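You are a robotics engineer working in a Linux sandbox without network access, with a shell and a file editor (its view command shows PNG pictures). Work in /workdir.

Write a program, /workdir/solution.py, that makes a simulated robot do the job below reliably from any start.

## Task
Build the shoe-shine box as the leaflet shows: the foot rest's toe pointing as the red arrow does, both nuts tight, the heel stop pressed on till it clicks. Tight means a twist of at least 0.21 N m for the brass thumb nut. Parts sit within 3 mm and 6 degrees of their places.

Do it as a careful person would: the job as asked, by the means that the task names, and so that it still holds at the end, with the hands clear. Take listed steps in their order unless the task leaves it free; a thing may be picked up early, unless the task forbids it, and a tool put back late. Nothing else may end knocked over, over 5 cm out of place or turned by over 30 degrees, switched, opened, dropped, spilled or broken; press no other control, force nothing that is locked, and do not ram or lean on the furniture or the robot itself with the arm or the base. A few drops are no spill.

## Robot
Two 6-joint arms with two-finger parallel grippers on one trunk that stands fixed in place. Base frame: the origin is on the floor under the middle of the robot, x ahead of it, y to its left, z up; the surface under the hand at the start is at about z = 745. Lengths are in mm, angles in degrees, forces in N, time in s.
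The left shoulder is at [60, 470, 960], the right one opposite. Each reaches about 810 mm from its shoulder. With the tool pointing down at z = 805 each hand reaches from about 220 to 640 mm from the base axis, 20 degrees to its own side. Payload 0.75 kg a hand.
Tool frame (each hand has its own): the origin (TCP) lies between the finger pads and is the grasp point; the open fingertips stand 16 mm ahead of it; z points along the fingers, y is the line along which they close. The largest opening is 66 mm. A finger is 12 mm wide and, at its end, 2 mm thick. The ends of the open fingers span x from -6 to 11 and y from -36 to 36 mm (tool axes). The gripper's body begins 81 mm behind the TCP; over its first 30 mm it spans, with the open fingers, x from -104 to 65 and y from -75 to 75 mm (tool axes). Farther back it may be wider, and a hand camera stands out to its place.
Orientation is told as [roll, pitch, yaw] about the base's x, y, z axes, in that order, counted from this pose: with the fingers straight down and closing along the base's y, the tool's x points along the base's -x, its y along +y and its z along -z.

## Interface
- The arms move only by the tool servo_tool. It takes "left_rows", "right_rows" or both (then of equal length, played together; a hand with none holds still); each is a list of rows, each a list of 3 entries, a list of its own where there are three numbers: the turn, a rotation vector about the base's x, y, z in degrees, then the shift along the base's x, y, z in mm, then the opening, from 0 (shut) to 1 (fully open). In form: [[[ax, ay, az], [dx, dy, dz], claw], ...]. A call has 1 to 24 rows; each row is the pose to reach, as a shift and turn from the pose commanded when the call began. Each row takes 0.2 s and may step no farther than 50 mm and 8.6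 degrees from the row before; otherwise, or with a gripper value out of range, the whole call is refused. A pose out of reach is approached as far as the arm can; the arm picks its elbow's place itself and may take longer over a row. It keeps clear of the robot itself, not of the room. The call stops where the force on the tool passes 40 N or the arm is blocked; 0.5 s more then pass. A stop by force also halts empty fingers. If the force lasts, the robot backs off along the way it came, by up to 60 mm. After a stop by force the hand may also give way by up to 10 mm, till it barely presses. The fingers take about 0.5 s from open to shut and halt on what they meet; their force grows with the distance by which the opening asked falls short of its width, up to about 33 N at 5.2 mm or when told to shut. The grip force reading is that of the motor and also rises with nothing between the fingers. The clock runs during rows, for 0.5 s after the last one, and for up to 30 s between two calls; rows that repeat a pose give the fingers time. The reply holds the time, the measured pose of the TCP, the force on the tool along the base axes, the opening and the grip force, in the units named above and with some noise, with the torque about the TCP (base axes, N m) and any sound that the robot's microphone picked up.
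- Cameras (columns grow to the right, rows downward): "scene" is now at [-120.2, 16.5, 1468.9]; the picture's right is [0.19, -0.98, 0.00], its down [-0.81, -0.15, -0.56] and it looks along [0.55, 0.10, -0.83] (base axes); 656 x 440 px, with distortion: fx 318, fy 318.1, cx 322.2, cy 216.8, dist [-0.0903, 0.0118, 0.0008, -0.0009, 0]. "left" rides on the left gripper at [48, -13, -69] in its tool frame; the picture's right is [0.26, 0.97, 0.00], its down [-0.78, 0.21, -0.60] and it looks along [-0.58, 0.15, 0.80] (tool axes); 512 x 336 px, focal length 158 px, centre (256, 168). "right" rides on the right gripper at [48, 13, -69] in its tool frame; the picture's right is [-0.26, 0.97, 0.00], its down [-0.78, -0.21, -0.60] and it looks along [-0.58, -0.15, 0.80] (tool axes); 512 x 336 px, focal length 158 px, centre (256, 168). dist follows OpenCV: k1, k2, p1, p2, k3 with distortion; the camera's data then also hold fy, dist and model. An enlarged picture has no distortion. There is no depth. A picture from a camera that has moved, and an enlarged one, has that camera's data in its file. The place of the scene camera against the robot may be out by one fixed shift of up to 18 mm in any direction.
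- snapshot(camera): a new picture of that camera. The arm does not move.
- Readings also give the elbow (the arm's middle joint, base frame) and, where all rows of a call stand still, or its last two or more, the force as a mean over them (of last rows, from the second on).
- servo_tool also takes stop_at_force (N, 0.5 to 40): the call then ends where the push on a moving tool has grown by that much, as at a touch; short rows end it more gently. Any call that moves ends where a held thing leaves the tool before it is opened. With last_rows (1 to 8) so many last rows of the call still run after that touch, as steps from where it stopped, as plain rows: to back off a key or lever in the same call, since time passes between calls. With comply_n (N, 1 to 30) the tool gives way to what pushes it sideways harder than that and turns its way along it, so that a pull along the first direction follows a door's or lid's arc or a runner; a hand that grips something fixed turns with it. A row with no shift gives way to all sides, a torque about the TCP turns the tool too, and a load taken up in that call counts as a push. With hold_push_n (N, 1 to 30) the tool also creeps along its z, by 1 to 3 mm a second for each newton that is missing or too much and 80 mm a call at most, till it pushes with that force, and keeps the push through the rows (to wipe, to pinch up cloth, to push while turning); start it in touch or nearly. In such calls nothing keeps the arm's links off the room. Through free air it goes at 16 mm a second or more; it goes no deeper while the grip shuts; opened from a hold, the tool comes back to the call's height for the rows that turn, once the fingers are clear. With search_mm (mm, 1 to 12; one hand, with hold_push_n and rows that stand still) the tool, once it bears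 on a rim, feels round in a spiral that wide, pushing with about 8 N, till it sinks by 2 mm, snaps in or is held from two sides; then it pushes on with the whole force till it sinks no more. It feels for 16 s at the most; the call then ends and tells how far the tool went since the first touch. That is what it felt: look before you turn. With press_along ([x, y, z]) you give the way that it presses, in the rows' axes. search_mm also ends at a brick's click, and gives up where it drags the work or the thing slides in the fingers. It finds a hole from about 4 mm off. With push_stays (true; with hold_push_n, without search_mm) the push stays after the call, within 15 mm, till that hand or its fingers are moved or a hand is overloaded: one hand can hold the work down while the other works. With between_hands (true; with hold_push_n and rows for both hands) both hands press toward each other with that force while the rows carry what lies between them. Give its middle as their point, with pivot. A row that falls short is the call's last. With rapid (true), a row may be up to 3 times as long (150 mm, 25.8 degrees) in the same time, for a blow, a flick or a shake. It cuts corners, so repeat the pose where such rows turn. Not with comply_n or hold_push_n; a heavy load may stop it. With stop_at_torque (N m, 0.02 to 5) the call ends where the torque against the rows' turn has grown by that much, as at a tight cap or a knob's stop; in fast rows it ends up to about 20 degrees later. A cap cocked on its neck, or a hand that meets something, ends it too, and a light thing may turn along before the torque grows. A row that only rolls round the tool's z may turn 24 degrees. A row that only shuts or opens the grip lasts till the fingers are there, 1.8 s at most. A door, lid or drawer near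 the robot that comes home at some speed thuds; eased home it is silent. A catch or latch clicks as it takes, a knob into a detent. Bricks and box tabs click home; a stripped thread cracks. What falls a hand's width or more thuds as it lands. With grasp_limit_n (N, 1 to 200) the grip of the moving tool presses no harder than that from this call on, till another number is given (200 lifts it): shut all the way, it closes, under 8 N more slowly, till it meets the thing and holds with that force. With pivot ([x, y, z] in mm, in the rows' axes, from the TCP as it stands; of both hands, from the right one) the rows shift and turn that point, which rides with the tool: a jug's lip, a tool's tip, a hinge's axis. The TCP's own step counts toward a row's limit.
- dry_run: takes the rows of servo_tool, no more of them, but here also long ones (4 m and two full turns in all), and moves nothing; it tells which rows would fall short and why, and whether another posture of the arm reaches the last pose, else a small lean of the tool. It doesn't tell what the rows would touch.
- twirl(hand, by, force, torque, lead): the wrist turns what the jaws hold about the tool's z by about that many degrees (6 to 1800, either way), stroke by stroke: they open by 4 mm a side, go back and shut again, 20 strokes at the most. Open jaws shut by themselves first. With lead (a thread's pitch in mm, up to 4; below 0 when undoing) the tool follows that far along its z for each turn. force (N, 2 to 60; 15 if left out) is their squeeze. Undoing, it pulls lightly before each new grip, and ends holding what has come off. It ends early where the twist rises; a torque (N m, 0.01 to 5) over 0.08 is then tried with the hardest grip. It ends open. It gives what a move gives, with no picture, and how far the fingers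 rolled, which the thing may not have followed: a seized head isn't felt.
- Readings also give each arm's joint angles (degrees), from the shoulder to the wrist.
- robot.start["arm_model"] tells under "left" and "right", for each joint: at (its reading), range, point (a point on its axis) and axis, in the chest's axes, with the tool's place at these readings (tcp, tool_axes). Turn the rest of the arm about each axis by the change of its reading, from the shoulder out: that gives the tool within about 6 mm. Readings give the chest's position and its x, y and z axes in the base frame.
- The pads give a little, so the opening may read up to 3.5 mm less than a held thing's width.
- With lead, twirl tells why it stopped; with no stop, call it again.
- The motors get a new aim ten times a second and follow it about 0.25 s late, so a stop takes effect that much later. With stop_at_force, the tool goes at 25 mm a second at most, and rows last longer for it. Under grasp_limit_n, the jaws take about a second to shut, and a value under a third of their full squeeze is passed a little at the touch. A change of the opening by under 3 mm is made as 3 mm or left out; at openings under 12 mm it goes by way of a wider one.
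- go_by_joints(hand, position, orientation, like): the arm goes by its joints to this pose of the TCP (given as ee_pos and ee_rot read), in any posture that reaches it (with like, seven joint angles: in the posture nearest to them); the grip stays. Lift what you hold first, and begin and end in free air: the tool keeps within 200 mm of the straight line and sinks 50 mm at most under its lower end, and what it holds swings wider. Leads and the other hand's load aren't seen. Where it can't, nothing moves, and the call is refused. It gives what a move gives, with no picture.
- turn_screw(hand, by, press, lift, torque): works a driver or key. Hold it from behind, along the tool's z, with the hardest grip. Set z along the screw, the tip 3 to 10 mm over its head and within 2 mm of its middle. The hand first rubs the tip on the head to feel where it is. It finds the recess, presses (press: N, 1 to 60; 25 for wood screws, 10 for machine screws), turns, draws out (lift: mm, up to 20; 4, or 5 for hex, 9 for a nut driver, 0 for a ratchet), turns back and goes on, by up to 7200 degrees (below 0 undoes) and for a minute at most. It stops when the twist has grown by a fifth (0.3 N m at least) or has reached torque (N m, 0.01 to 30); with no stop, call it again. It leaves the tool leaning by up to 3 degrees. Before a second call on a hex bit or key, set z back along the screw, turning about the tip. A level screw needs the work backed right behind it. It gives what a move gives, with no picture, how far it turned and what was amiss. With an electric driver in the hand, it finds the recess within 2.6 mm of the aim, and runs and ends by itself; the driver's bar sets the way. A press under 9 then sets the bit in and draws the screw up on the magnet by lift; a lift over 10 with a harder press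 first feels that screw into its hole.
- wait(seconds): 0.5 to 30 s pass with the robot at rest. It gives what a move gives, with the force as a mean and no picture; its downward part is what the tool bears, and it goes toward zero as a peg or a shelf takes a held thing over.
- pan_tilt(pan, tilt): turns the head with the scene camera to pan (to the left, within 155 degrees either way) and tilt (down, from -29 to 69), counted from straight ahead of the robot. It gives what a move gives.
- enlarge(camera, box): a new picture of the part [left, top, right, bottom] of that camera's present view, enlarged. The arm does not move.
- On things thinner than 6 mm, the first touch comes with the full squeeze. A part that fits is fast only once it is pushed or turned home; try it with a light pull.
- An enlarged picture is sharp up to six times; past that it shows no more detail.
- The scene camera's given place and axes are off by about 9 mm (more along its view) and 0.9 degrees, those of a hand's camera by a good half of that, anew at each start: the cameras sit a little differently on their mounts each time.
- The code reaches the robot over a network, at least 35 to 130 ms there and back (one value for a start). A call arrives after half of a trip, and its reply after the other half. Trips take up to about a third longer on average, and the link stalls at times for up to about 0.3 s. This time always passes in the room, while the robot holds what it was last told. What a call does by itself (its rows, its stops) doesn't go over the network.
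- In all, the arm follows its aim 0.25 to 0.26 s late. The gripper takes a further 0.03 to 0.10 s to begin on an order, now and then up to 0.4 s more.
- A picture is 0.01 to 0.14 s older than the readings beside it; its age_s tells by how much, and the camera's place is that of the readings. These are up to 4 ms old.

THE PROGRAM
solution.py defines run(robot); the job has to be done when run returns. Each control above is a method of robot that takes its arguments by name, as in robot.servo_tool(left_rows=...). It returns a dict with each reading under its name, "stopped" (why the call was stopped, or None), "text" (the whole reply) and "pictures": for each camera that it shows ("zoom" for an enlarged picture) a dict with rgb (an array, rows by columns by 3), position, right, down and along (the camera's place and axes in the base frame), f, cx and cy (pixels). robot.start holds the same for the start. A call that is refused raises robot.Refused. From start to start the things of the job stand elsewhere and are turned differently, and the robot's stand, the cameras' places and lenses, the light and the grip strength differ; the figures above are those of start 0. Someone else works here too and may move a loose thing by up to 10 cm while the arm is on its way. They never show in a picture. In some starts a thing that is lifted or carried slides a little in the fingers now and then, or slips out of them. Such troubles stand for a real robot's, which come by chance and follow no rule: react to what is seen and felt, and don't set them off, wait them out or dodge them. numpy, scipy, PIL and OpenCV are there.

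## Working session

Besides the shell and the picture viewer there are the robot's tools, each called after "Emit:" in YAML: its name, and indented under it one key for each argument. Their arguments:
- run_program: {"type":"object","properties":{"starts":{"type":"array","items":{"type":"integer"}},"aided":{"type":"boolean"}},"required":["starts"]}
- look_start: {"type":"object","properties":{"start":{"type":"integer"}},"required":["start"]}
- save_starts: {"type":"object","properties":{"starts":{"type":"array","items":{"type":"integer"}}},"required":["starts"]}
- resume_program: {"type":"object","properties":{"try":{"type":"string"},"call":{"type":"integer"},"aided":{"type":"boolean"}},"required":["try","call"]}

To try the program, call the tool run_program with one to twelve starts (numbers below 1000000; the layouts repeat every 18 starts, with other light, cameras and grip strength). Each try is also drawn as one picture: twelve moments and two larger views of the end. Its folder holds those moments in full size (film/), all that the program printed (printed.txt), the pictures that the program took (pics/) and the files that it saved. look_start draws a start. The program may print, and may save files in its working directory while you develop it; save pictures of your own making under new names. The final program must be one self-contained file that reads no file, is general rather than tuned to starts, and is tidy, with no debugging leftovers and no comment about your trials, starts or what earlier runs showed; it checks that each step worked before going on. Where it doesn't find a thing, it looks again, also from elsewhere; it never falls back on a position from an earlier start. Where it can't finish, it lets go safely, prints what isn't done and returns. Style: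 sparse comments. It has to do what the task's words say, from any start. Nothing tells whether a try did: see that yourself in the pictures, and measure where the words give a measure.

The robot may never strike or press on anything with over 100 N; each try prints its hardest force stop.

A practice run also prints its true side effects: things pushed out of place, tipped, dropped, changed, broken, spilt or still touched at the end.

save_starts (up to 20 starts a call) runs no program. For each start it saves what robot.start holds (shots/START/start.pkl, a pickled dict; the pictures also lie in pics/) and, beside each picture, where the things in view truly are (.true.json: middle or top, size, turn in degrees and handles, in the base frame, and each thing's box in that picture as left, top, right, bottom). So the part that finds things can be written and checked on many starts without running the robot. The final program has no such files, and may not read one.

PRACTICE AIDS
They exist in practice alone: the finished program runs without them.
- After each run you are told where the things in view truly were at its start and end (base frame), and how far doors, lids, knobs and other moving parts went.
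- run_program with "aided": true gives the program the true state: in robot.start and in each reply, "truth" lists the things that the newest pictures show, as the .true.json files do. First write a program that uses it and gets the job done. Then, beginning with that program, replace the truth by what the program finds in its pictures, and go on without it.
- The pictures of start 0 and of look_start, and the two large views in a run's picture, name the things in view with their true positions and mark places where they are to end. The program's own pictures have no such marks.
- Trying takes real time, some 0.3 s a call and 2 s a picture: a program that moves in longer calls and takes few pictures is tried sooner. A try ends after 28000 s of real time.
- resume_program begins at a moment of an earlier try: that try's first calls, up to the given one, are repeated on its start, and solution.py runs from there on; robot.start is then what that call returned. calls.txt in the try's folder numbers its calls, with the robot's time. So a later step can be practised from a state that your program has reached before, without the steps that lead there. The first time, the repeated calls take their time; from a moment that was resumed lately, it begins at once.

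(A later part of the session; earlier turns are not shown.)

```bash
cd /workdir; ls; wc -l src/*.py; cat src/a_geom.py
```

```text
L.py
m.py
pics
runs
shots
solution.py
src
start0
t1.py
t10.py
t11.py
t12.py
t13.py
t14.py
t15.py
t16.py
t17.py
t18.py
t19.py
t2.py
t20.py
t3.py
t4.py
t5.py
t6.py
t7.py
t8.py
t9.py
v
x
  197 src/a_geom.py
   71 src/b_parts.py
  206 src/c_vision.py
  205 src/d_find.py
  280 src/e_arm.py
  217 src/f_plan.py
 1176 total
"""Builds the shoe-shine box. Lengths are in mm, angles in radians."""
import functools
import itertools
from collections import namedtuple

import cv2
import numpy as np
from numpy.linalg import inv, norm
from scipy.linalg import block_diag
from scipy.spatial import ConvexHull, cKDTree
from scipy.spatial.transform import Rotation

cv2.setNumThreads(1)
DEG = np.pi / 180
TABLE_Z = 745.0
UP = np.array([0.0, 0.0, 1.0])
DOWN = np.diag([-1.0, 1.0, -1.0])


# ---------------------------------------------------------------- geometry

def rot_x(a):
    c, s = np.cos(a), np.sin(a)
    return np.array([[1, 0, 0], [0, c, -s], [0, s, c]])


def rot_y(a):
    c, s = np.cos(a), np.sin(a)
    return np.array([[c, 0, s], [0, 1, 0], [-s, 0, c]])


def rot_z(a):
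    c, s = np.cos(a), np.sin(a)
    return np.array([[c, -s, 0], [s, c, 0], [0, 0, 1]])


def pose(p=(0, 0, 0), R=None):
    M = np.eye(4)
    M[:3, 3] = p
    if R is not None:
        M[:3, :3] = R
    return M


def flat(x, y, z=0.0, yaw=0.0):
    return pose((x, y, z), rot_z(yaw))


def raised(M, dz):
    return pose((0, 0, dz)) @ M


def apply(M, points):
    return np.asarray(points) @ M[:3, :3].T + M[:3, 3]


def rotvec(R):
    return Rotation.from_matrix(R).as_rotvec()


def rotmat(v):
    return cv2.Rodrigues(np.array(v, float))[0]


def twist(v):
    return pose(v[:3], rotmat(v[3:]))


def untwist(M):
    return np.r_[M[:3, 3], rotvec(M[:3, :3])]


def blend(A, B, s):
    return pose(A[:3, 3] + s * (B[:3, 3] - A[:3, 3]), rotmat(s * rotvec(B[:3, :3] @ A[:3, :3].T)) @ A[:3, :3])


def yaw_of(M):
    return np.arctan2(M[1, 0] - M[0, 1], M[0, 0] + M[1, 1])


def acos(c):
    return np.arccos(min(max(c, -1.0), 1.0))


def wrap(a, period=2 * np.pi):
    return (a + period / 2) % period - period / 2


def unit(v):
    return v / (norm(v, axis=-1, keepdims=True) + 1e-12)


def spread(shift, turn):
    """Six standard deviations from mm and degrees."""
    return np.r_[np.broadcast_to(shift, 3), np.broadcast_to(turn, 3) * DEG]


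class Frame:
    def __init__(self, local, parent=None, model=None, kind=None):
        self.local, self.parent, self.kind = local, parent, kind
        self.model = MODELS[kind] if kind else model

    @property
    def world(self):
        return self.local if self.parent is None else self.parent.world @ self.local

    def chain(self):
        return [self] + (self.parent.chain() if self.parent else [])

    def attach(self, parent):
        world = self.world
        self.parent, self.local = parent, world if parent is None else inv(parent.world) @ world


class Model:
    """A union of convex solids, each given as (corner points, material)."""

    def __init__(self, *solids, step=1.0):
        planes, owner, edges, self.faces = [], [], [], []
        for k, (points, _) in enumerate(solids):
            hull = ConvexHull(points)
            _, first, face = np.unique(hull.equations.round(4) + 0.0, axis=0, return_index=True, return_inverse=True)
            face = face.ravel()
            for i, j in zip(*np.nonzero(face[:, None] < face[hull.neighbors])):
                a, b = points[np.delete(hull.simplices[i], j)]
                n = int(np.ceil(norm(b - a) / step))
                sides = hull.equations[[i, hull.neighbors[i, j]], :3].ravel()
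                edges.append(np.c_[a + np.outer(np.arange(n) + 0.5, (b - a) / n), np.tile(np.r_[(b - a) / n, sides], (n, 1))])
            planes.append(hull.equations[first])
            owner += [k] * len(first)
        self.planes, self.owner = np.vstack(planes), np.array(owner)
        self.first = np.searchsorted(self.owner, np.arange(len(solids)))
        self.material = np.array([m for _, m in solids])
        self.points, self.steps, self.side_a, self.side_b = np.split(np.vstack(edges), 4, axis=1)
        self.smooth = (self.side_a * self.side_b).sum(1) > np.cos(24 * DEG)
        self.solids = [p for p, _ in solids]
        self.corners = np.vstack(self.solids)
        self.low, self.high = self.corners.min(0), self.corners.max(0)
        self.centre = (self.low + self.high) / 2
        self.radius = norm(self.corners - self.centre, axis=1).max()
        cloud = np.vstack([self.corners, self.points])
        self.cloud = cloud[np.unique((cloud // 5).astype(int), axis=0, return_index=True)[1]]
        self.body = self.solids[0] if self.radius > 160 else self.corners[ConvexHull(self.corners).vertices]

    def cast(self, origin, rays):
        """Distance along each ray to the first hit, and the plane that is hit."""
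        slope = rays @ self.planes[:, :3].T
        slope[slope == 0] = 1e-12
        t = -(self.planes[:, :3] @ origin + self.planes[:, 3]) / slope
        inward = np.where(slope < 0, t, -np.inf)
        enter = np.maximum.reduceat(inward, self.first, axis=1)
        leave = np.minimum.reduceat(np.where(slope > 0, t, np.inf), self.first, axis=1)
        enter[(enter > leave) | (enter < 0)] = np.inf
        solid = enter.argmin(1)
        return enter.min(1), np.where(self.owner == solid[:, None], inward, -np.inf).argmax(1)

    def distance(self, points):
        """A lower bound on the distance of each point; negative inside."""
        d = points @ self.planes[:, :3].T + self.planes[:, 3]
        return np.maximum.reduceat(d, self.first, axis=-1).min(-1)


def gap(a, A, b, B, enough=30.0):
    """Distance between two models at poses A and B, where it is under `enough`."""
    M, least = inv(A) @ B, enough
    if norm(apply(M, b.centre) - a.centre) < a.radius + b.radius + enough:
        for solid, other in ((a, b), (b, a)):
            p = apply(M, other.cloud)
            p = p[((p > solid.low - enough) & (p < solid.high + enough)).all(1)]
            least = min(least, solid.distance(p).min()) if len(p) else least
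            M = inv(M)
    return least


def slab(outline, z0, z1, material):
    return np.array([(x, y, z) for x, y in outline for z in (z0, z1)], float), material


def box(x, y, z, material):
    """Each of x, y, z is a (low, high) pair or a width about zero."""
    spans = [(-s / 2, s / 2) if np.isscalar(s) else s for s in (x, y, z)]
    return np.array(list(itertools.product(*spans)), float), material


def lathe(x, y, profile, material, sides=24):
    a = np.arange(sides) * 2 * np.pi / sides
    return np.vstack([np.c_[x + r * np.cos(a), y + r * np.sin(a), np.full(sides, z)] for r, z in profile]), material


def disc(x, y, diameter, z, material):
    return lathe(x, y, [(diameter / 2, z - 0.1), (diameter / 2, z + 0.02)], material)


def rounded(length, width, radius):
    a = np.linspace(0, np.pi / 2, 6)
    return [(sx * (length / 2 - radius + radius * np.cos(t)), sy * (width / 2 - radius + radius * np.sin(t)))
            for sx in (-1, 1) for sy in (-1, 1) for t in a]
```

```bash
cd /workdir; cat src/b_parts.py
```

```text
# ---------------------------------------------------------------- the kit (origin: middle of the underside)

CLOTH, PINE, WALNUT, RED, BRASS, BLACK, STEEL, HOLE, BIRCH, PAPER, FINGER, ROBOT = range(12)
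SIGNS = (-1, 1)
CORNERS = ((1, 1), (-1, 1), (-1, -1), (1, -1))
SOLE = [(-94.5, 11), (-93.6, 15), (-91.5, 18.4), (-88.5, 20.4), (-84.5, 21.5), (38, 29.2), (45, 29.1), (52, 28),
        (89.5, 18.2), (94, 16.4), (97.2, 13.1), (99, 9.4), (99.5, 5.4)]


def peg(x, y, diameter, z0, z1):
    r = diameter / 2
    return lathe(x, y, [(r, z0), (r, z1 - 2.2), (r - 1, z1)], PINE)


MODELS = {
    "floor": Model(slab(rounded(280, 190, 8), 0, 18, PINE),
                   slab([(40.7, -94.9), (40.7, -77.5), (60, -86.2)], 17.9, 18.02, STEEL),
                   *[box((112 * a - 8.2, 112 * a + 8.2), (66 * b - 8.2, 66 * b + 8.2), (17.9, 18.02), HOLE) for a, b in CORNERS],
                   *[lathe(112 * a, 0, [(2.9, 18), (2.9, 143)], STEEL, 16) for a in SIGNS]),
    "post": Model(box(15.6, 15.6, (0, 14), WALNUT), box((-14, 3.9), (-14, 3.9), (14, 98), WALNUT),
                  box((-7, 14), (-7, 14), (14, 98), WALNUT), box((11.1, 14), (-14, -7), (14, 98), WALNUT),
                  box((-14, -7), (11.1, 14), (14, 98), WALNUT), peg(0, 0, 8, 98, 110)),
    "side wall": Model(box(209, 6, (0, 37), RED), box((-104.5, -3.6), 6, (37, 55), RED), box((3.6, 104.5), 6, (37, 55), RED)),
    "end wall": Model(box(117, 6, (0, 83), RED)),
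    "divider": Model(box(139.6, 6, (0, 37), PINE), box(163, 6, (37, 55), PINE)),
    "rail": Model(slab(rounded(28, 160, 3.5), 0, 14, WALNUT), disc(0, 0, 6.7, 14, HOLE),
                  *[disc(0, 66 * a, 8.5, 14, HOLE) for a in SIGNS]),
    "bridge": Model(slab(rounded(256, 40, 6.5), 0, 14, PINE), *[disc(112 * a, 0, 6.9, 14, HOLE) for a in SIGNS],
                    *[peg(45 * a, 0, 10, 14, 25) for a in SIGNS]),
    "nut": Model(lathe(0, 0, [(8.7, 0), (8.7, 6.5)], BRASS), lathe(0, 0, [(14.6, 6.5), (14.6, 15.5)], BRASS),
                 disc(0, 0, 6.3, 15.5, HOLE)),
    "pillar": Model(lathe(0, 0, [(14, 0), (14, 11), (11, 16.6)], WALNUT), lathe(0, 0, [(11, 16.6), (14, 22), (14, 34)], WALNUT),
                    peg(0, 0, 10, 34, 45)),
    "foot rest": Model(slab(SOLE + [(x, -y) for x, y in SOLE], 0, 13, PINE), *[disc(45 * a, 0, 10.5, 13, HOLE) for a in SIGNS],
                       *[lathe(-77, 10 * a, [(2.5, 13), (2.5, 22)], STEEL, 16) for a in SIGNS],
                       *[box((x - 3, x + 3), 33.4, (12.9, 13.02), STEEL) for x in (-22.3, -10.3, 1.7, 13.7, 25.7, 61.7, 73.7)]),
    "heel stop": Model(slab(rounded(17.8, 37.6, 4.5), 0, 16.5, BLACK)),
    "rack": Model(box((-115, 178), 224, (0, 6), BIRCH), box((127, 178), 224, (6, 21), BIRCH),
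                  *[box((x + 8 * a - 4.5, x + 8 * a + 4.5), 90, (6, 20), BIRCH) for x in (-94, -47, 0, 47, 94) for a in SIGNS]),
    "leaflet": Model((np.array([(x, y, z) for x, z in ((0, 0), (140, 252), (150, 0)) for y in (-211, 211)], float), PAPER)),
}
KIT = {"floor": 1, "rack": 1, "divider": 1, "side wall": 2, "end wall": 2, "bridge": 1, "foot rest": 1, "rail": 2, "post": 4,
       "pillar": 2, "nut": 2, "heel stop": 1}
HALF_TURNS = [flat(0, 0), flat(0, 0, 0, np.pi)]
QUARTER_TURNS = [flat(0, 0, 0, k * np.pi / 2) for k in range(4)]
ROUND = ("nut", "pillar")
RESTS = {"post": [rot_y(a * DEG) for a in (0, 90, 76, 104)], "pillar": [rot_y(0), rot_y(np.pi / 2)]}
RACK_SLOTS = ((-94, "divider"), (-47, "side wall"), (0, "side wall"), (47, "end wall"), (94, "end wall"))

# Per material: mean tone, its scatter, and how the hues go with each other and with brightness.
TONES = np.array([
    (.01, .00, 4.68, .025, .02, .30, .30, .04, .03), (.36, -.27, 4.89, .03, .045, .36, -.42, -.10, .16),
    (.42, -.17, 3.95, .04, .06, .65, -.77, -.11, .16), (1.06, -.05, 3.79, .10, .045, .30, 1.03, -.08, .12),
    (.24, -.61, 4.81, .05, .21, .51, -.29, -.11, .45), (.12, .08, 3.71, .025, .025, .39, .07, .03, .04),
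    (.25, -.12, 4.80, .08, .14, .45, -.50, .00, .00), (.44, -.39, 3.60, .15, .25, .60, -.50, .00, .00),
    (.29, -.19, 4.50, .025, .035, .38, -.34, -.07, .05), (.15, .03, 5.10, .022, .03, .25, .00, .00, .00),
    (.13, .05, 3.83, .03, .03, .49, .00, .02, .02), (.13, .05, 3.83, .03, .03, .49, .00, .02, .02)])
TONE_MEAN = TONES[:, :3]
TONE_ROOT = np.array([np.array([[1, -a, a * c - b], [0, 1, -c], [0, 0, 1]]) / t[3:6, None] for t in TONES for a, b, c in [t[6:]]])

FINGER_TIP = [(-1.45, 0, 16), (8.75, 0, 16), (-1.45, 1, 16), (8.75, 1, 16),
              (-17.25, 4.2, -30), (17.15, 5.1, -30), (-15.25, 21.8, -30), (17.15, 23.8, -30)]
FINGER_BASE = [(x, y, z) for x, z in ((-17, -28), (17.5, -28), (-29, -58), (26, -42), (26, -58)) for y in (5, 27)]


def fingers(width, material):
    solids = [(FINGER_TIP, material), (FINGER_BASE, ROBOT)]
    return Model(*[((np.array(p) + [0, width / 2, 0]) * [1, s, 1], m) for p, m in solids for s in SIGNS],
                 step=1.0 if material == FINGER else 4.0)
```

```bash
cd /workdir; cat src/c_vision.py src/d_find.py
```

```text
# ---------------------------------------------------------------- fitting models to pictures

class View:
    """An undistorted picture, the frame of its camera and what may hide things in it."""

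    def __init__(self, picture, frame, cloth=None, blockers=()):
        self.frame, self.cloth, self.blockers = frame, cloth, list(blockers)
        self.f, self.centre = picture["f"], np.array([picture["cx"], picture["cy"]]) - 0.5
        self.rgb = cv2.GaussianBlur(picture["rgb"].astype(np.float32), (0, 0), 0.8)
        self.size = np.array(self.rgb.shape[1::-1])

    def project(self, p):
        return self.centre + self.f * p[..., :2] / np.maximum(p[..., 2:], 1.0)

    def pixels(self, points):
        return self.project(apply(inv(self.frame.world), points))

    def holds(self, uv, margin=0):
        return ((uv >= margin) & (uv <= self.size - 1 - margin)).all(-1)

    def rays(self, uv):
        return unit(np.c_[(uv - self.centre) / self.f, np.ones(len(uv))]) @ self.frame.world[:3, :3].T

    def colours(self, uv, image=None):
        uv = uv.astype(np.float32)
        return cv2.remap(self.rgb if image is None else image, uv[..., 0], uv[..., 1], cv2.INTER_LINEAR,
                         borderMode=cv2.BORDER_REPLICATE)

    def trace(self, uv, things, blocked=True):
        """Distance, material and surface normal of what each pixel shows."""
        eye, rays = self.frame.world[:3, 3], self.rays(uv)
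        depth = (eye[2] - TABLE_Z + 2) / np.maximum(-rays[:, 2], 1e-3)
        material, normal = np.full(len(uv), CLOTH), np.tile(UP, (len(uv), 1))
        for thing in itertools.chain(things, self.blockers if blocked else ()):
            M, model = thing.world, thing.model
            to_centre = apply(M, model.centre) - eye
            near = np.nonzero(to_centre @ to_centre - np.maximum(rays @ to_centre, 0) ** 2 < model.radius ** 2)[0]
            if len(near):
                t, plane = model.cast((eye - M[:3, 3]) @ M[:3, :3], rays[near] @ M[:3, :3])
                hit = t < depth[near]
                near, plane = near[hit], plane[hit]
                depth[near], material[near] = t[hit], model.material[model.owner[plane]]
                normal[near] = model.planes[plane, :3] @ M[:3, :3].T
        return depth, material, normal


def tone(rgb):
    """Two hue coordinates and the brightness, all logarithmic."""
    c = np.log(rgb + 6.0)
    return np.stack([c[..., 0] - c[..., 1], c[..., 2] - c[..., 1], c.mean(-1)], -1)


def cloth_hue(view):
    x, y = np.meshgrid(np.arange(240, 700, 8), np.arange(-440, 560, 8))
    uv = view.pixels(np.c_[x.ravel(), y.ravel(), np.full(x.size, TABLE_Z)])
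    t = tone(view.colours(uv[view.holds(uv, 3)][None]))[0]
    t = t[t[:, 2] > 4]
    return np.r_[np.median(t[t[:, 0] < np.percentile(t[:, 0], 10) + 0.08], axis=0)[:2], 0]


def likeness(view, rgb, material):
    """From 0 to 1: how well the colours suit the materials, with hues judged against the table's cloth."""
    if view.cloth is None:
        return np.ones(rgb.shape[:-1])
    d = (TONE_ROOT[material] @ (tone(rgb) - view.cloth - TONE_MEAN[material])[..., None])[..., 0]
    return 1 / (1 + ((d * d).sum(-1) / 16) ** 2)


def materials(view, rgb):
    """The probability of each material, along a new last axis."""
    t = (tone(rgb) - view.cloth).astype(np.float32)
    odds = np.full(t.shape[:-1] + (len(TONES),), 1e-9, np.float32)
    for m in (CLOTH, PINE, WALNUT, RED, BRASS, BLACK, BIRCH, PAPER):
        d = (t - TONE_MEAN[m].astype(np.float32)) @ TONE_ROOT[m].T.astype(np.float32)
        odds[..., m] = np.linalg.det(TONE_ROOT[m]) ** 0.7 / (1 + (d * d).sum(-1) / 6) ** 4
    return odds / odds.sum(-1, keepdims=True)


class Edges:
    """Points on a thing's visible edges and how much each place along their normals looks like that edge."""

    def __init__(self, view, thing, things, reach, most=350):
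        self.view, self.thing, self.reach, self.count = view, thing, reach, 0
        model, M = thing.model, inv(view.frame.world) @ thing.world
        to_eye = inv(M)[:3, 3] - model.points
        front_a, front_b = (to_eye * model.side_a).sum(1) > 0, (to_eye * model.side_b).sum(1) > 0
        i = np.nonzero(np.where(model.smooth, front_a != front_b, front_a | front_b))[0]
        p = apply(M, model.points[i])
        uv = view.project(p)
        step = view.project(p + model.steps[i] @ M[:3, :3].T) - uv
        length = norm(step, axis=1) * (view.holds(uv, 5) & (p[:, 2] > 20))
        keep = np.diff(np.cumsum(length) // max(3.0, length.sum() / (3 * most)), prepend=0) > 0
        if not keep.any():
            return
        i, p, uv, along = i[keep], p[keep], uv[keep], unit(step[keep])
        across = along[:, ::-1] * [1, -1]
        things = [thing] + [t for t in things if t is not thing]
        depth, material, normal = view.trace(np.vstack([uv, uv - 2.5 * across, uv + 2.5 * across]), things)
        material, normal = material.reshape(3, -1)[1:], normal.reshape(3, -1, 3)[1:]
        keep = (depth[:len(uv)] > norm(p, axis=1) - 0.4) & (material != ROBOT).all(0)
        keep &= (material[0] != material[1]) | ((normal[0] * normal[1]).sum(1) < 0.8)
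        keep = np.nonzero(keep)[0]
        keep = keep[::len(keep) // most + 1]
        self.count = len(keep)
        if self.count:
            self.index, self.p, self.uv, self.across = i[keep], p[keep], uv[keep], across[keep]
            self.material, self.normal = material[:, keep], normal[:, keep]
            self.search(along[keep])

    def search(self, along):
        view, offsets = self.view, np.arange(-self.reach - 3, self.reach + 4)
        grid = self.uv[:, None] + offsets[:, None] * self.across[:, None]
        rgb = sum(view.colours(grid + s * along[:, None]) for s in (-2, 0, 2)) / 3
        slope = norm(rgb[:, 2:] - rgb[:, :-2], axis=2)
        lo, mid, hi = slope[:, 1:-3], slope[:, 2:-2], slope[:, 3:-1]
        before, after = rgb[:, :-6], rgb[:, 6:]
        contrast = norm(after - before, axis=2) / (0.06 * np.minimum(before, after).mean(2) + 7)
        score = ((mid >= lo) & (mid > hi) & view.holds(grid[:, 3:-3], 2)) * contrast ** 3 / (1 + contrast ** 3)
        score *= np.minimum(mid / (0.25 * norm(after - before, axis=2) + 1e-6), 1) ** 2
        for side, rgb in enumerate((before, after)):
            material = self.material[side][:, None]
            floor = np.where(material == CLOTH, 0.3, 0.1)
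            score *= floor + (1 - floor) * likeness(view, rgb, material)
        rise = self.normal[1, :, 2] - self.normal[0, :, 2]
        lit = (self.material[0] == self.material[1]) & (abs(rise) > 0.7)
        score[lit[:, None] & ((after - before).sum(2) * rise[:, None] < 0)] *= 0.2
        best, rows = np.argsort(-score, axis=1)[:, :4], np.arange(self.count)[:, None]
        self.weight = score[rows, best]
        self.offset = best - self.reach + np.clip(0.5 * (hi - lo) / np.maximum(2 * mid - lo - hi, 1e-6), -0.5, 0.5)[rows, best]

    def jacobian(self, frames):
        view, p = self.view, self.p
        camera = view.frame.world
        pull = np.c_[self.across, -(self.across * p[:, :2]).sum(1) / p[:, 2]] * (view.f / p[:, 2:])
        columns = []
        for frame in frames:
            sign = (frame in self.thing.chain()) - (frame in view.frame.chain())
            M = inv(frame.world) @ camera
            force = sign * pull @ M[:3, :3].T
            columns += [force, np.cross(apply(M, p), force)]
        return np.hstack(columns)

    def support(self, within=1.3):
        """Number of points that have their edge where the model puts it."""
        return (self.weight * np.exp(-0.5 * (self.offset / within) ** 2)).max(1).sum() if self.count else 0.0

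    def share(self, within=1.3):
        return self.support(within) / max(self.count, 12)


def settle(J, offset, weight, info, pull, x, widths):
    """Robust least squares, narrowing in on the edge candidates."""
    for width in widths:
        w = weight * np.exp(-0.5 * ((offset - (J @ x)[:, None]) / width) ** 2)
        total = w.sum(1)
        trust = total / (total + 0.1) / max(width, 2.0) ** 2
        H = (J.T * trust) @ J + info
        x = np.linalg.solve(H, J.T @ (trust * (w * offset).sum(1) / (total + 1e-9)) + pull)
    return x, H, np.log1p(w.max(1) / 0.1).sum()


def fit(pairs, free, things=(), reach=None, rounds=(6, 4)):
    """Moves the free frames until the models lie on the pictures' edges.

    pairs: (view, thing); free: frame -> six standard deviations or a covariance, in its own axes.
    Returns the edges of each pair and the covariance of the frames.
    """
    frames = list(free)
    prior = [frame.local for frame in frames]
    cov = block_diag(*[np.diag(s ** 2) if s.ndim == 1 else s for s in free.values()]) + 1e-12 * np.eye(6 * len(frames))
    H = info = inv(cov)
    for k, span in enumerate(((reach,) if reach else ()) + rounds):
        edges = [e for e in (Edges(view, thing, things, span) for view, thing in pairs) if e.count]
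        if not edges:
            break
        J = np.vstack([e.jacobian(frames) for e in edges])
        offset, weight = np.vstack([e.offset for e in edges]), np.vstack([e.weight for e in edges])
        away = np.concatenate([untwist(inv(M) @ frame.local) for M, frame in zip(prior, frames)])
        starts, widths = [np.zeros(len(info))], [2.5, 2, 1.5, 1.2, 1.2]
        if reach and k == 0:
            trials = np.random.default_rng(0).standard_normal((1500, len(info))) @ np.linalg.cholesky(cov).T
            some = slice(None, None, len(J) // 250 + 1)
            width = max(reach / 9, 2.0)
            miss = (offset[some] - (trials @ J[some].T)[..., None]).astype(np.float32) / width
            votes = (weight[some].astype(np.float32) / (1 + miss * miss) ** 2).max(2).sum(1)
            starts += list(trials[np.argsort(-votes)[:7]])
            widths = [width * 1.3, width, width, width * 0.7, 2.5, 2, 2, 1.5]
        results = [settle(J, offset, weight, info, -info @ away, x, widths) for x in starts]
        x, H, _ = max(results, key=lambda r: r[2] - 3 * (r[0] + away) @ info @ (r[0] + away))
        for frame, v in zip(frames, x.reshape(-1, 6)):
            frame.local = frame.local @ twist(v)
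    return [Edges(view, thing, things, 4) for view, thing in pairs], inv(H)


def mosaic(tiles, f=1000.0):
    """Joins enlarged pictures from one camera pose."""
    ends = [(np.array([[0, 0], t["rgb"].shape[1::-1]]) - [t["cx"], t["cy"]]) * f / t["f"] for t in tiles]
    low, high = np.floor(np.min(ends, (0, 1))), np.max(ends, (0, 1))
    rgb = np.zeros((*(high - low).astype(int)[::-1], 3), np.uint8)
    for tile, (corner, _) in sorted(zip(tiles, ends), key=lambda pair: pair[0]["f"]):
        k = f / tile["f"]
        cv2.warpAffine(tile["rgb"], np.c_[k * np.eye(2), corner - low + (k - 1) / 2], rgb.shape[1::-1], rgb,
                       cv2.INTER_LINEAR, cv2.BORDER_TRANSPARENT)
    return dict(tiles[0], rgb=rgb, f=f, cx=-low[0], cy=-low[1])


# ---------------------------------------------------------------- finding things on the table

LOOKS_LIKE = np.eye(len(TONES), dtype=np.float32)
for _material, _seen_as, _weight in ((PINE, BIRCH, 0.8), (PINE, BRASS, 0.6), (WALNUT, BIRCH, 0.4), (WALNUT, PAPER, 0.25),
                                     (BIRCH, PINE, 0.5), (BIRCH, WALNUT, 0.4), (STEEL, slice(1, None), 0.7), (HOLE, slice(1, None), 0.7)):
    LOOKS_LIKE[_material, _seen_as] = _weight


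def family(thing, things):
    return [thing] + [t for t in things if t is not thing and thing in t.chain()]


def rest_on(kind, R, x, y, ground=TABLE_Z):
    """The pose with this turn whose middle is over (x, y) and whose lowest point is on the ground."""
    model = MODELS[kind]
    centre = R @ model.centre
    return pose((x - centre[0], y - centre[1], ground - (model.corners @ R[2]).min()), R)


def loose(thing, shift, turn, lift=0.2, tilt=0.1):
    """Covariance, in the thing's own axes, of a pose that is mostly free along the table."""
    R, c = thing.world[:3, :3].T, thing.model.centre
    J = np.block([[R, np.cross(np.eye(3), c) @ R], [np.zeros((3, 3)), R]])
    return J @ np.diag(spread((shift, shift, lift), (tilt, tilt, turn)) ** 2) @ J.T


def colour_share(view, thing, things):
    """How well the colours suit the thing where it should show, and how much of it shows."""
    corners = view.pixels(apply(thing.world, thing.model.corners))
    uv = np.random.default_rng(0).uniform(corners.min(0), corners.max(0), (400, 2))
    depth, material, _ = view.trace(uv, [thing], False)
    own = material != CLOTH
    shown = own & view.holds(uv) & (view.trace(uv, [t for t in things if t is not thing])[0] > depth)
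    if shown.sum() < 5:
        return 0.0, 0.0
    odds = materials(view, view.colours(uv[shown][None]))[0]
    return (odds * LOOKS_LIKE[material[shown]]).sum(1).mean(), shown.sum() / own.sum()


class Survey:
    """A view laid flat on the table's plane, searched by colour and outline."""

    CELL, LOW, HIGH = 2.5, np.array([150, -760]), np.array([1100, 860])

    def __init__(self, view, table=None):
        self.view, self.eye = view, view.frame.world[:3, 3]
        x, y = np.meshgrid(*[np.arange(a, b, self.CELL) for a, b in zip(self.LOW, self.HIGH)], indexing="ij")
        p = apply(inv(view.frame.world), np.stack([x, y, np.full_like(x, TABLE_Z)], -1))
        uv = view.project(p)
        self.seen = view.holds(uv) & (p[..., 2] > 20)
        self.odds = np.zeros((*x.shape, len(TONES)), np.float32)
        self.odds[self.seen] = materials(view, view.colours(uv)[self.seen])
        self.table = self.outline_of(CLOTH, 3) if table is None else table
        self.seen &= ~self.cover(view.blockers)

    def outline_of(self, material, size, within=1):
        mask = cv2.morphologyEx(((self.odds[..., material] > 0.7) * within).astype(np.uint8), cv2.MORPH_OPEN, np.ones((size, size)))
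        contour = max(cv2.findContours(mask, cv2.RETR_EXTERNAL, cv2.CHAIN_APPROX_SIMPLE)[0], key=cv2.contourArea)
        return (cv2.convexHull(contour)[:, 0, ::-1] * self.CELL + self.LOW).astype(np.float32)

    def cells(self, points):
        scale = (self.eye[2] - TABLE_Z) / np.maximum(self.eye[2] - points[..., 2:], 10)
        return (self.eye[:2] + (points[..., :2] - self.eye[:2]) * scale - self.LOW) / self.CELL

    def above(self, cell, z):
        return self.eye[:2] + (cell * self.CELL + self.LOW - self.eye[:2]) * (self.eye[2] - z) / (self.eye[2] - TABLE_Z)

    def fill(self, outlines):
        mask = np.zeros(self.seen.shape, np.uint8)
        for cells in outlines:
            cv2.fillConvexPoly(mask, cv2.convexHull(np.clip(cells[:, ::-1], -9e3, 9e3).round().astype(np.int32)), 1)
        return mask > 0

    def cover(self, things):
        return self.fill(self.cells(apply(t.world, p)) for t in things for p in t.model.solids)

    def leaflet(self):
        inside = cv2.erode(self.fill([(self.table - self.LOW) / self.CELL]).astype(np.uint8), np.ones((21, 21)))
        inside = inside * (cv2.blur(self.odds[..., CLOTH], (5, 5)) < 0.03)
        hull = self.outline_of(PAPER, 2, inside)
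        sides = np.roll(hull, -1, 0) - hull
        k = np.argmax(abs(sides[:, 1]) * (hull[:, 0] < hull[:, 0].min() + 90))
        yaw = wrap(np.arctan2(-sides[k, 0], sides[k, 1]), np.pi)
        local = (hull - hull[k]) @ rot_z(yaw)[:2, :2]
        front = local[local[:, 0] < 25, 1]
        return flat(*hull[k], TABLE_Z, yaw) @ flat(0, (front.min() + front.max()) / 2)

    def candidates(self, thing, things, count):
        """The likeliest (turn, cell) of the thing among what the other things leave unexplained."""
        kin = family(thing, things)
        others = [t for t in things if t not in kin]
        own = thing.model.material[0]
        evidence = self.odds @ LOOKS_LIKE[[t.model.material[0] for t in kin]].max(0)
        evidence *= 1 - 0.4 * self.cover([t for t in others if t.kind == "leaflet"])
        evidence = np.where(self.cover([t for t in others if t.kind in ("rack", "floor")]),
                            self.odds[..., own] * (1, 0.3)[own in (PINE, BIRCH)], evidence)
        hidden = self.cover([t for t in others if t.kind not in ("rack", "floor", "leaflet")]) | ~self.seen
        inner, outer = (cv2.blur(np.where(hidden, fill, evidence), (2, 2)) for fill in (0.3, 0.1))
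        stride = 1 + (thing.model.radius > 40) + (thing.model.radius > 140)
        seeds = cv2.blur(outer, (5, 5)) * self.fill([(self.table - self.LOW) / self.CELL])
        seeds = np.argwhere(seeds[::stride, ::stride] > 0.25) * stride
        shape = np.vstack([apply(inv(thing.world) @ t.world, t.model.body) for t in kin]) - thing.model.centre
        tiles, found = seeds // 40, []
        for tile in np.unique(tiles, axis=0):
            cells = seeds[(tiles == tile).all(1)]
            for rest in RESTS.get(thing.kind, [np.eye(3)]):
                upright, body = rest[2, 2] > 0.99, shape @ rest.T
                height = TABLE_Z - body[:, 2].min()
                centre = np.r_[self.above(cells.mean(0), height), height]
                period = np.pi * {"post": 0.5, "rack": 2}.get(upright and thing.kind, 1)
                steps = 1 if upright and thing.kind in ROUND else int(period * norm(body[:, :2], axis=1).max() / (4 + 2 * stride)) + 2
                for yaw in np.arange(steps) * period / steps:
                    at = cells[:, None] + self.template(self.cells(centre + body @ rot_z(yaw).T) - cells.mean(0), 1 + stride / 2)
                    at = np.ravel_multi_index((at[..., 0], at[..., 1]), inner.shape, mode="clip")
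                    score = inner.take(at[:, :64]).mean(1) - 0.7 * outer.take(at[:, 64:]).mean(1)
                    found += [(score[k] + 0.04 * upright, rot_z(yaw) @ rest, cells[k]) for k in np.argsort(-score)[:2]]
        chosen = []
        for score, R, cell in sorted(found, key=lambda f: -f[0]):
            if score < 0.2 or len(chosen) == count:
                break
            near = [S for S, c in chosen if norm(cell - c) * self.CELL < 12 + 0.1 * thing.model.radius]
            if not any(abs(R[2, 2] - S[2, 2]) < 0.5 and (thing.kind in ROUND + ("post",) or np.trace(R @ S.T) > 2.5) for S in near):
                chosen.append((R, cell))
        return chosen

    @staticmethod
    def template(cells, margin):
        """64 cells inside an outline and 32 just outside."""
        hull = cv2.convexHull(cells.astype(np.float32))[:, 0]
        hull = np.vstack([hull, hull[:1]])
        arc = np.r_[0, np.cumsum(norm(np.diff(hull, axis=0), axis=1))]
        ring = np.stack([np.interp(np.arange(32) * arc[-1] / 32, arc, c) for c in hull.T], 1)
        out = unit((np.roll(ring, -1, 0) - np.roll(ring, 1, 0))[:, ::-1] * [1, -1]) * margin
        return np.vstack([ring - out, 0.6 * ring + 0.4 * ring.mean(0), ring + 1.2 * out]).round().astype(int)

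    def poses(self, thing, things, count):
        others = [t for t in things if thing not in t.chain()]
        for R, cell in self.candidates(thing, things, count):
            height = rest_on(thing.kind, R, 0, 0)[2, 3] + R[2] @ thing.model.centre
            for rise in (0, 6, 18, 21):
                x, y = self.above(cell, height + rise)
                if abs(ground_at(x, y, others) - TABLE_Z - rise) < 2 or rise == 0 and ground_at(x, y, others) < TABLE_Z + 7:
                    for turn in HALF_TURNS[:1 + (thing.kind in ("foot rest", "floor") or R[2, 2] < 0.9)]:
                        yield rest_on(thing.kind, turn[:3, :3] @ R, x, y, TABLE_Z + rise)


def judge(thing, things, views, reach=None):
    """Fits the thing, with what it carries, to the views and tells from 0 to 1 how well it fits."""
    kin = family(thing, things)
    others = [t for t in things if t not in kin]
    tilt = acos(thing.world[2, 2])
    leaning = abs(wrap(tilt, np.pi / 2)) > 4 * DEG
    free = loose(thing, 5, 5 if thing.model.radius > 70 else 14, *((3, 6) if leaning else ()))
    edges, _ = fit([(v, t) for v in views for t in kin], {thing: free}, others + kin, reach, (4,))
    colours, shown = np.array([colour_share(e.view, e.thing, others + kin) for e in edges]).T
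    if shown.max() < 0.1 or any(gap(thing.model, thing.world, t.model, t.world, 0) < -4.5 for t in others):
        return 0.0
    score = np.average(np.sqrt([e.share() for e in edges] * colours), weights=shown)
    return score * shown.max() ** 0.25 * (0.85 if leaning else 0.92 if tilt > 0.5 else 1)


def arrow_end(floor, views):
    spots = [apply(floor.world @ M, (47, -86.2, 18)) for M in HALF_TURNS]
    return np.argmax(sum(materials(v, v.colours(v.pixels(spots)[None]))[0, :, RED] * v.holds(v.pixels(spots)) for v in views))


def locate(lost, things, surveys):
    """Finds the lost things among the known ones, the surest first; returns those that stay lost."""
    views, lost = [s.view for s in surveys], list(lost)
    for least in (0.66, 0.5, 0.4):
        known = [t for t in things if not set(lost) & set(t.chain())]
        options = []
        for thing in {t.kind: t for t in lost}.values():
            present, before = known + family(thing, things), thing.local
            count = 2 + 2 * sum(t.kind == thing.kind for t in lost) * (1 + (thing.kind in RESTS)) - (thing.model.radius > 150)
            for survey in surveys:
                for M in list(survey.poses(thing, present, count)):
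                    thing.local = M
                    score = judge(thing, present, views, int(11 * survey.view.f / (survey.eye[2] - TABLE_Z)))
                    if score > least:
                        options.append((score + 0.0005 * thing.model.radius, thing.kind, thing.local, surveys[0].cover([thing])))
            thing.local = before
        taken = np.zeros_like(surveys[0].seen)
        for _, kind, M, mask in sorted(options, key=lambda o: -o[0]):
            thing = next((t for t in lost if t.kind == kind), None)
            if thing and (mask & taken).sum() < 0.4 * mask.sum():
                thing.local, taken = M, taken | mask
                lost.remove(thing)
                if kind == "floor":
                    thing.local = M @ HALF_TURNS[arrow_end(thing, views)]
        if not lost:
            break
    return lost


def ground_at(x, y, things):
    """The height of the table, or of the floor or rack, under a point."""
    tops = [TABLE_Z]
    for thing in things:
        if thing.kind in ("rack", "floor"):
            eye = apply(inv(thing.world), (x, y, TABLE_Z + 30))
            tops.append(TABLE_Z + 30 - thing.model.cast(eye, -UP[None])[0][0])
    return max(tops)
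```

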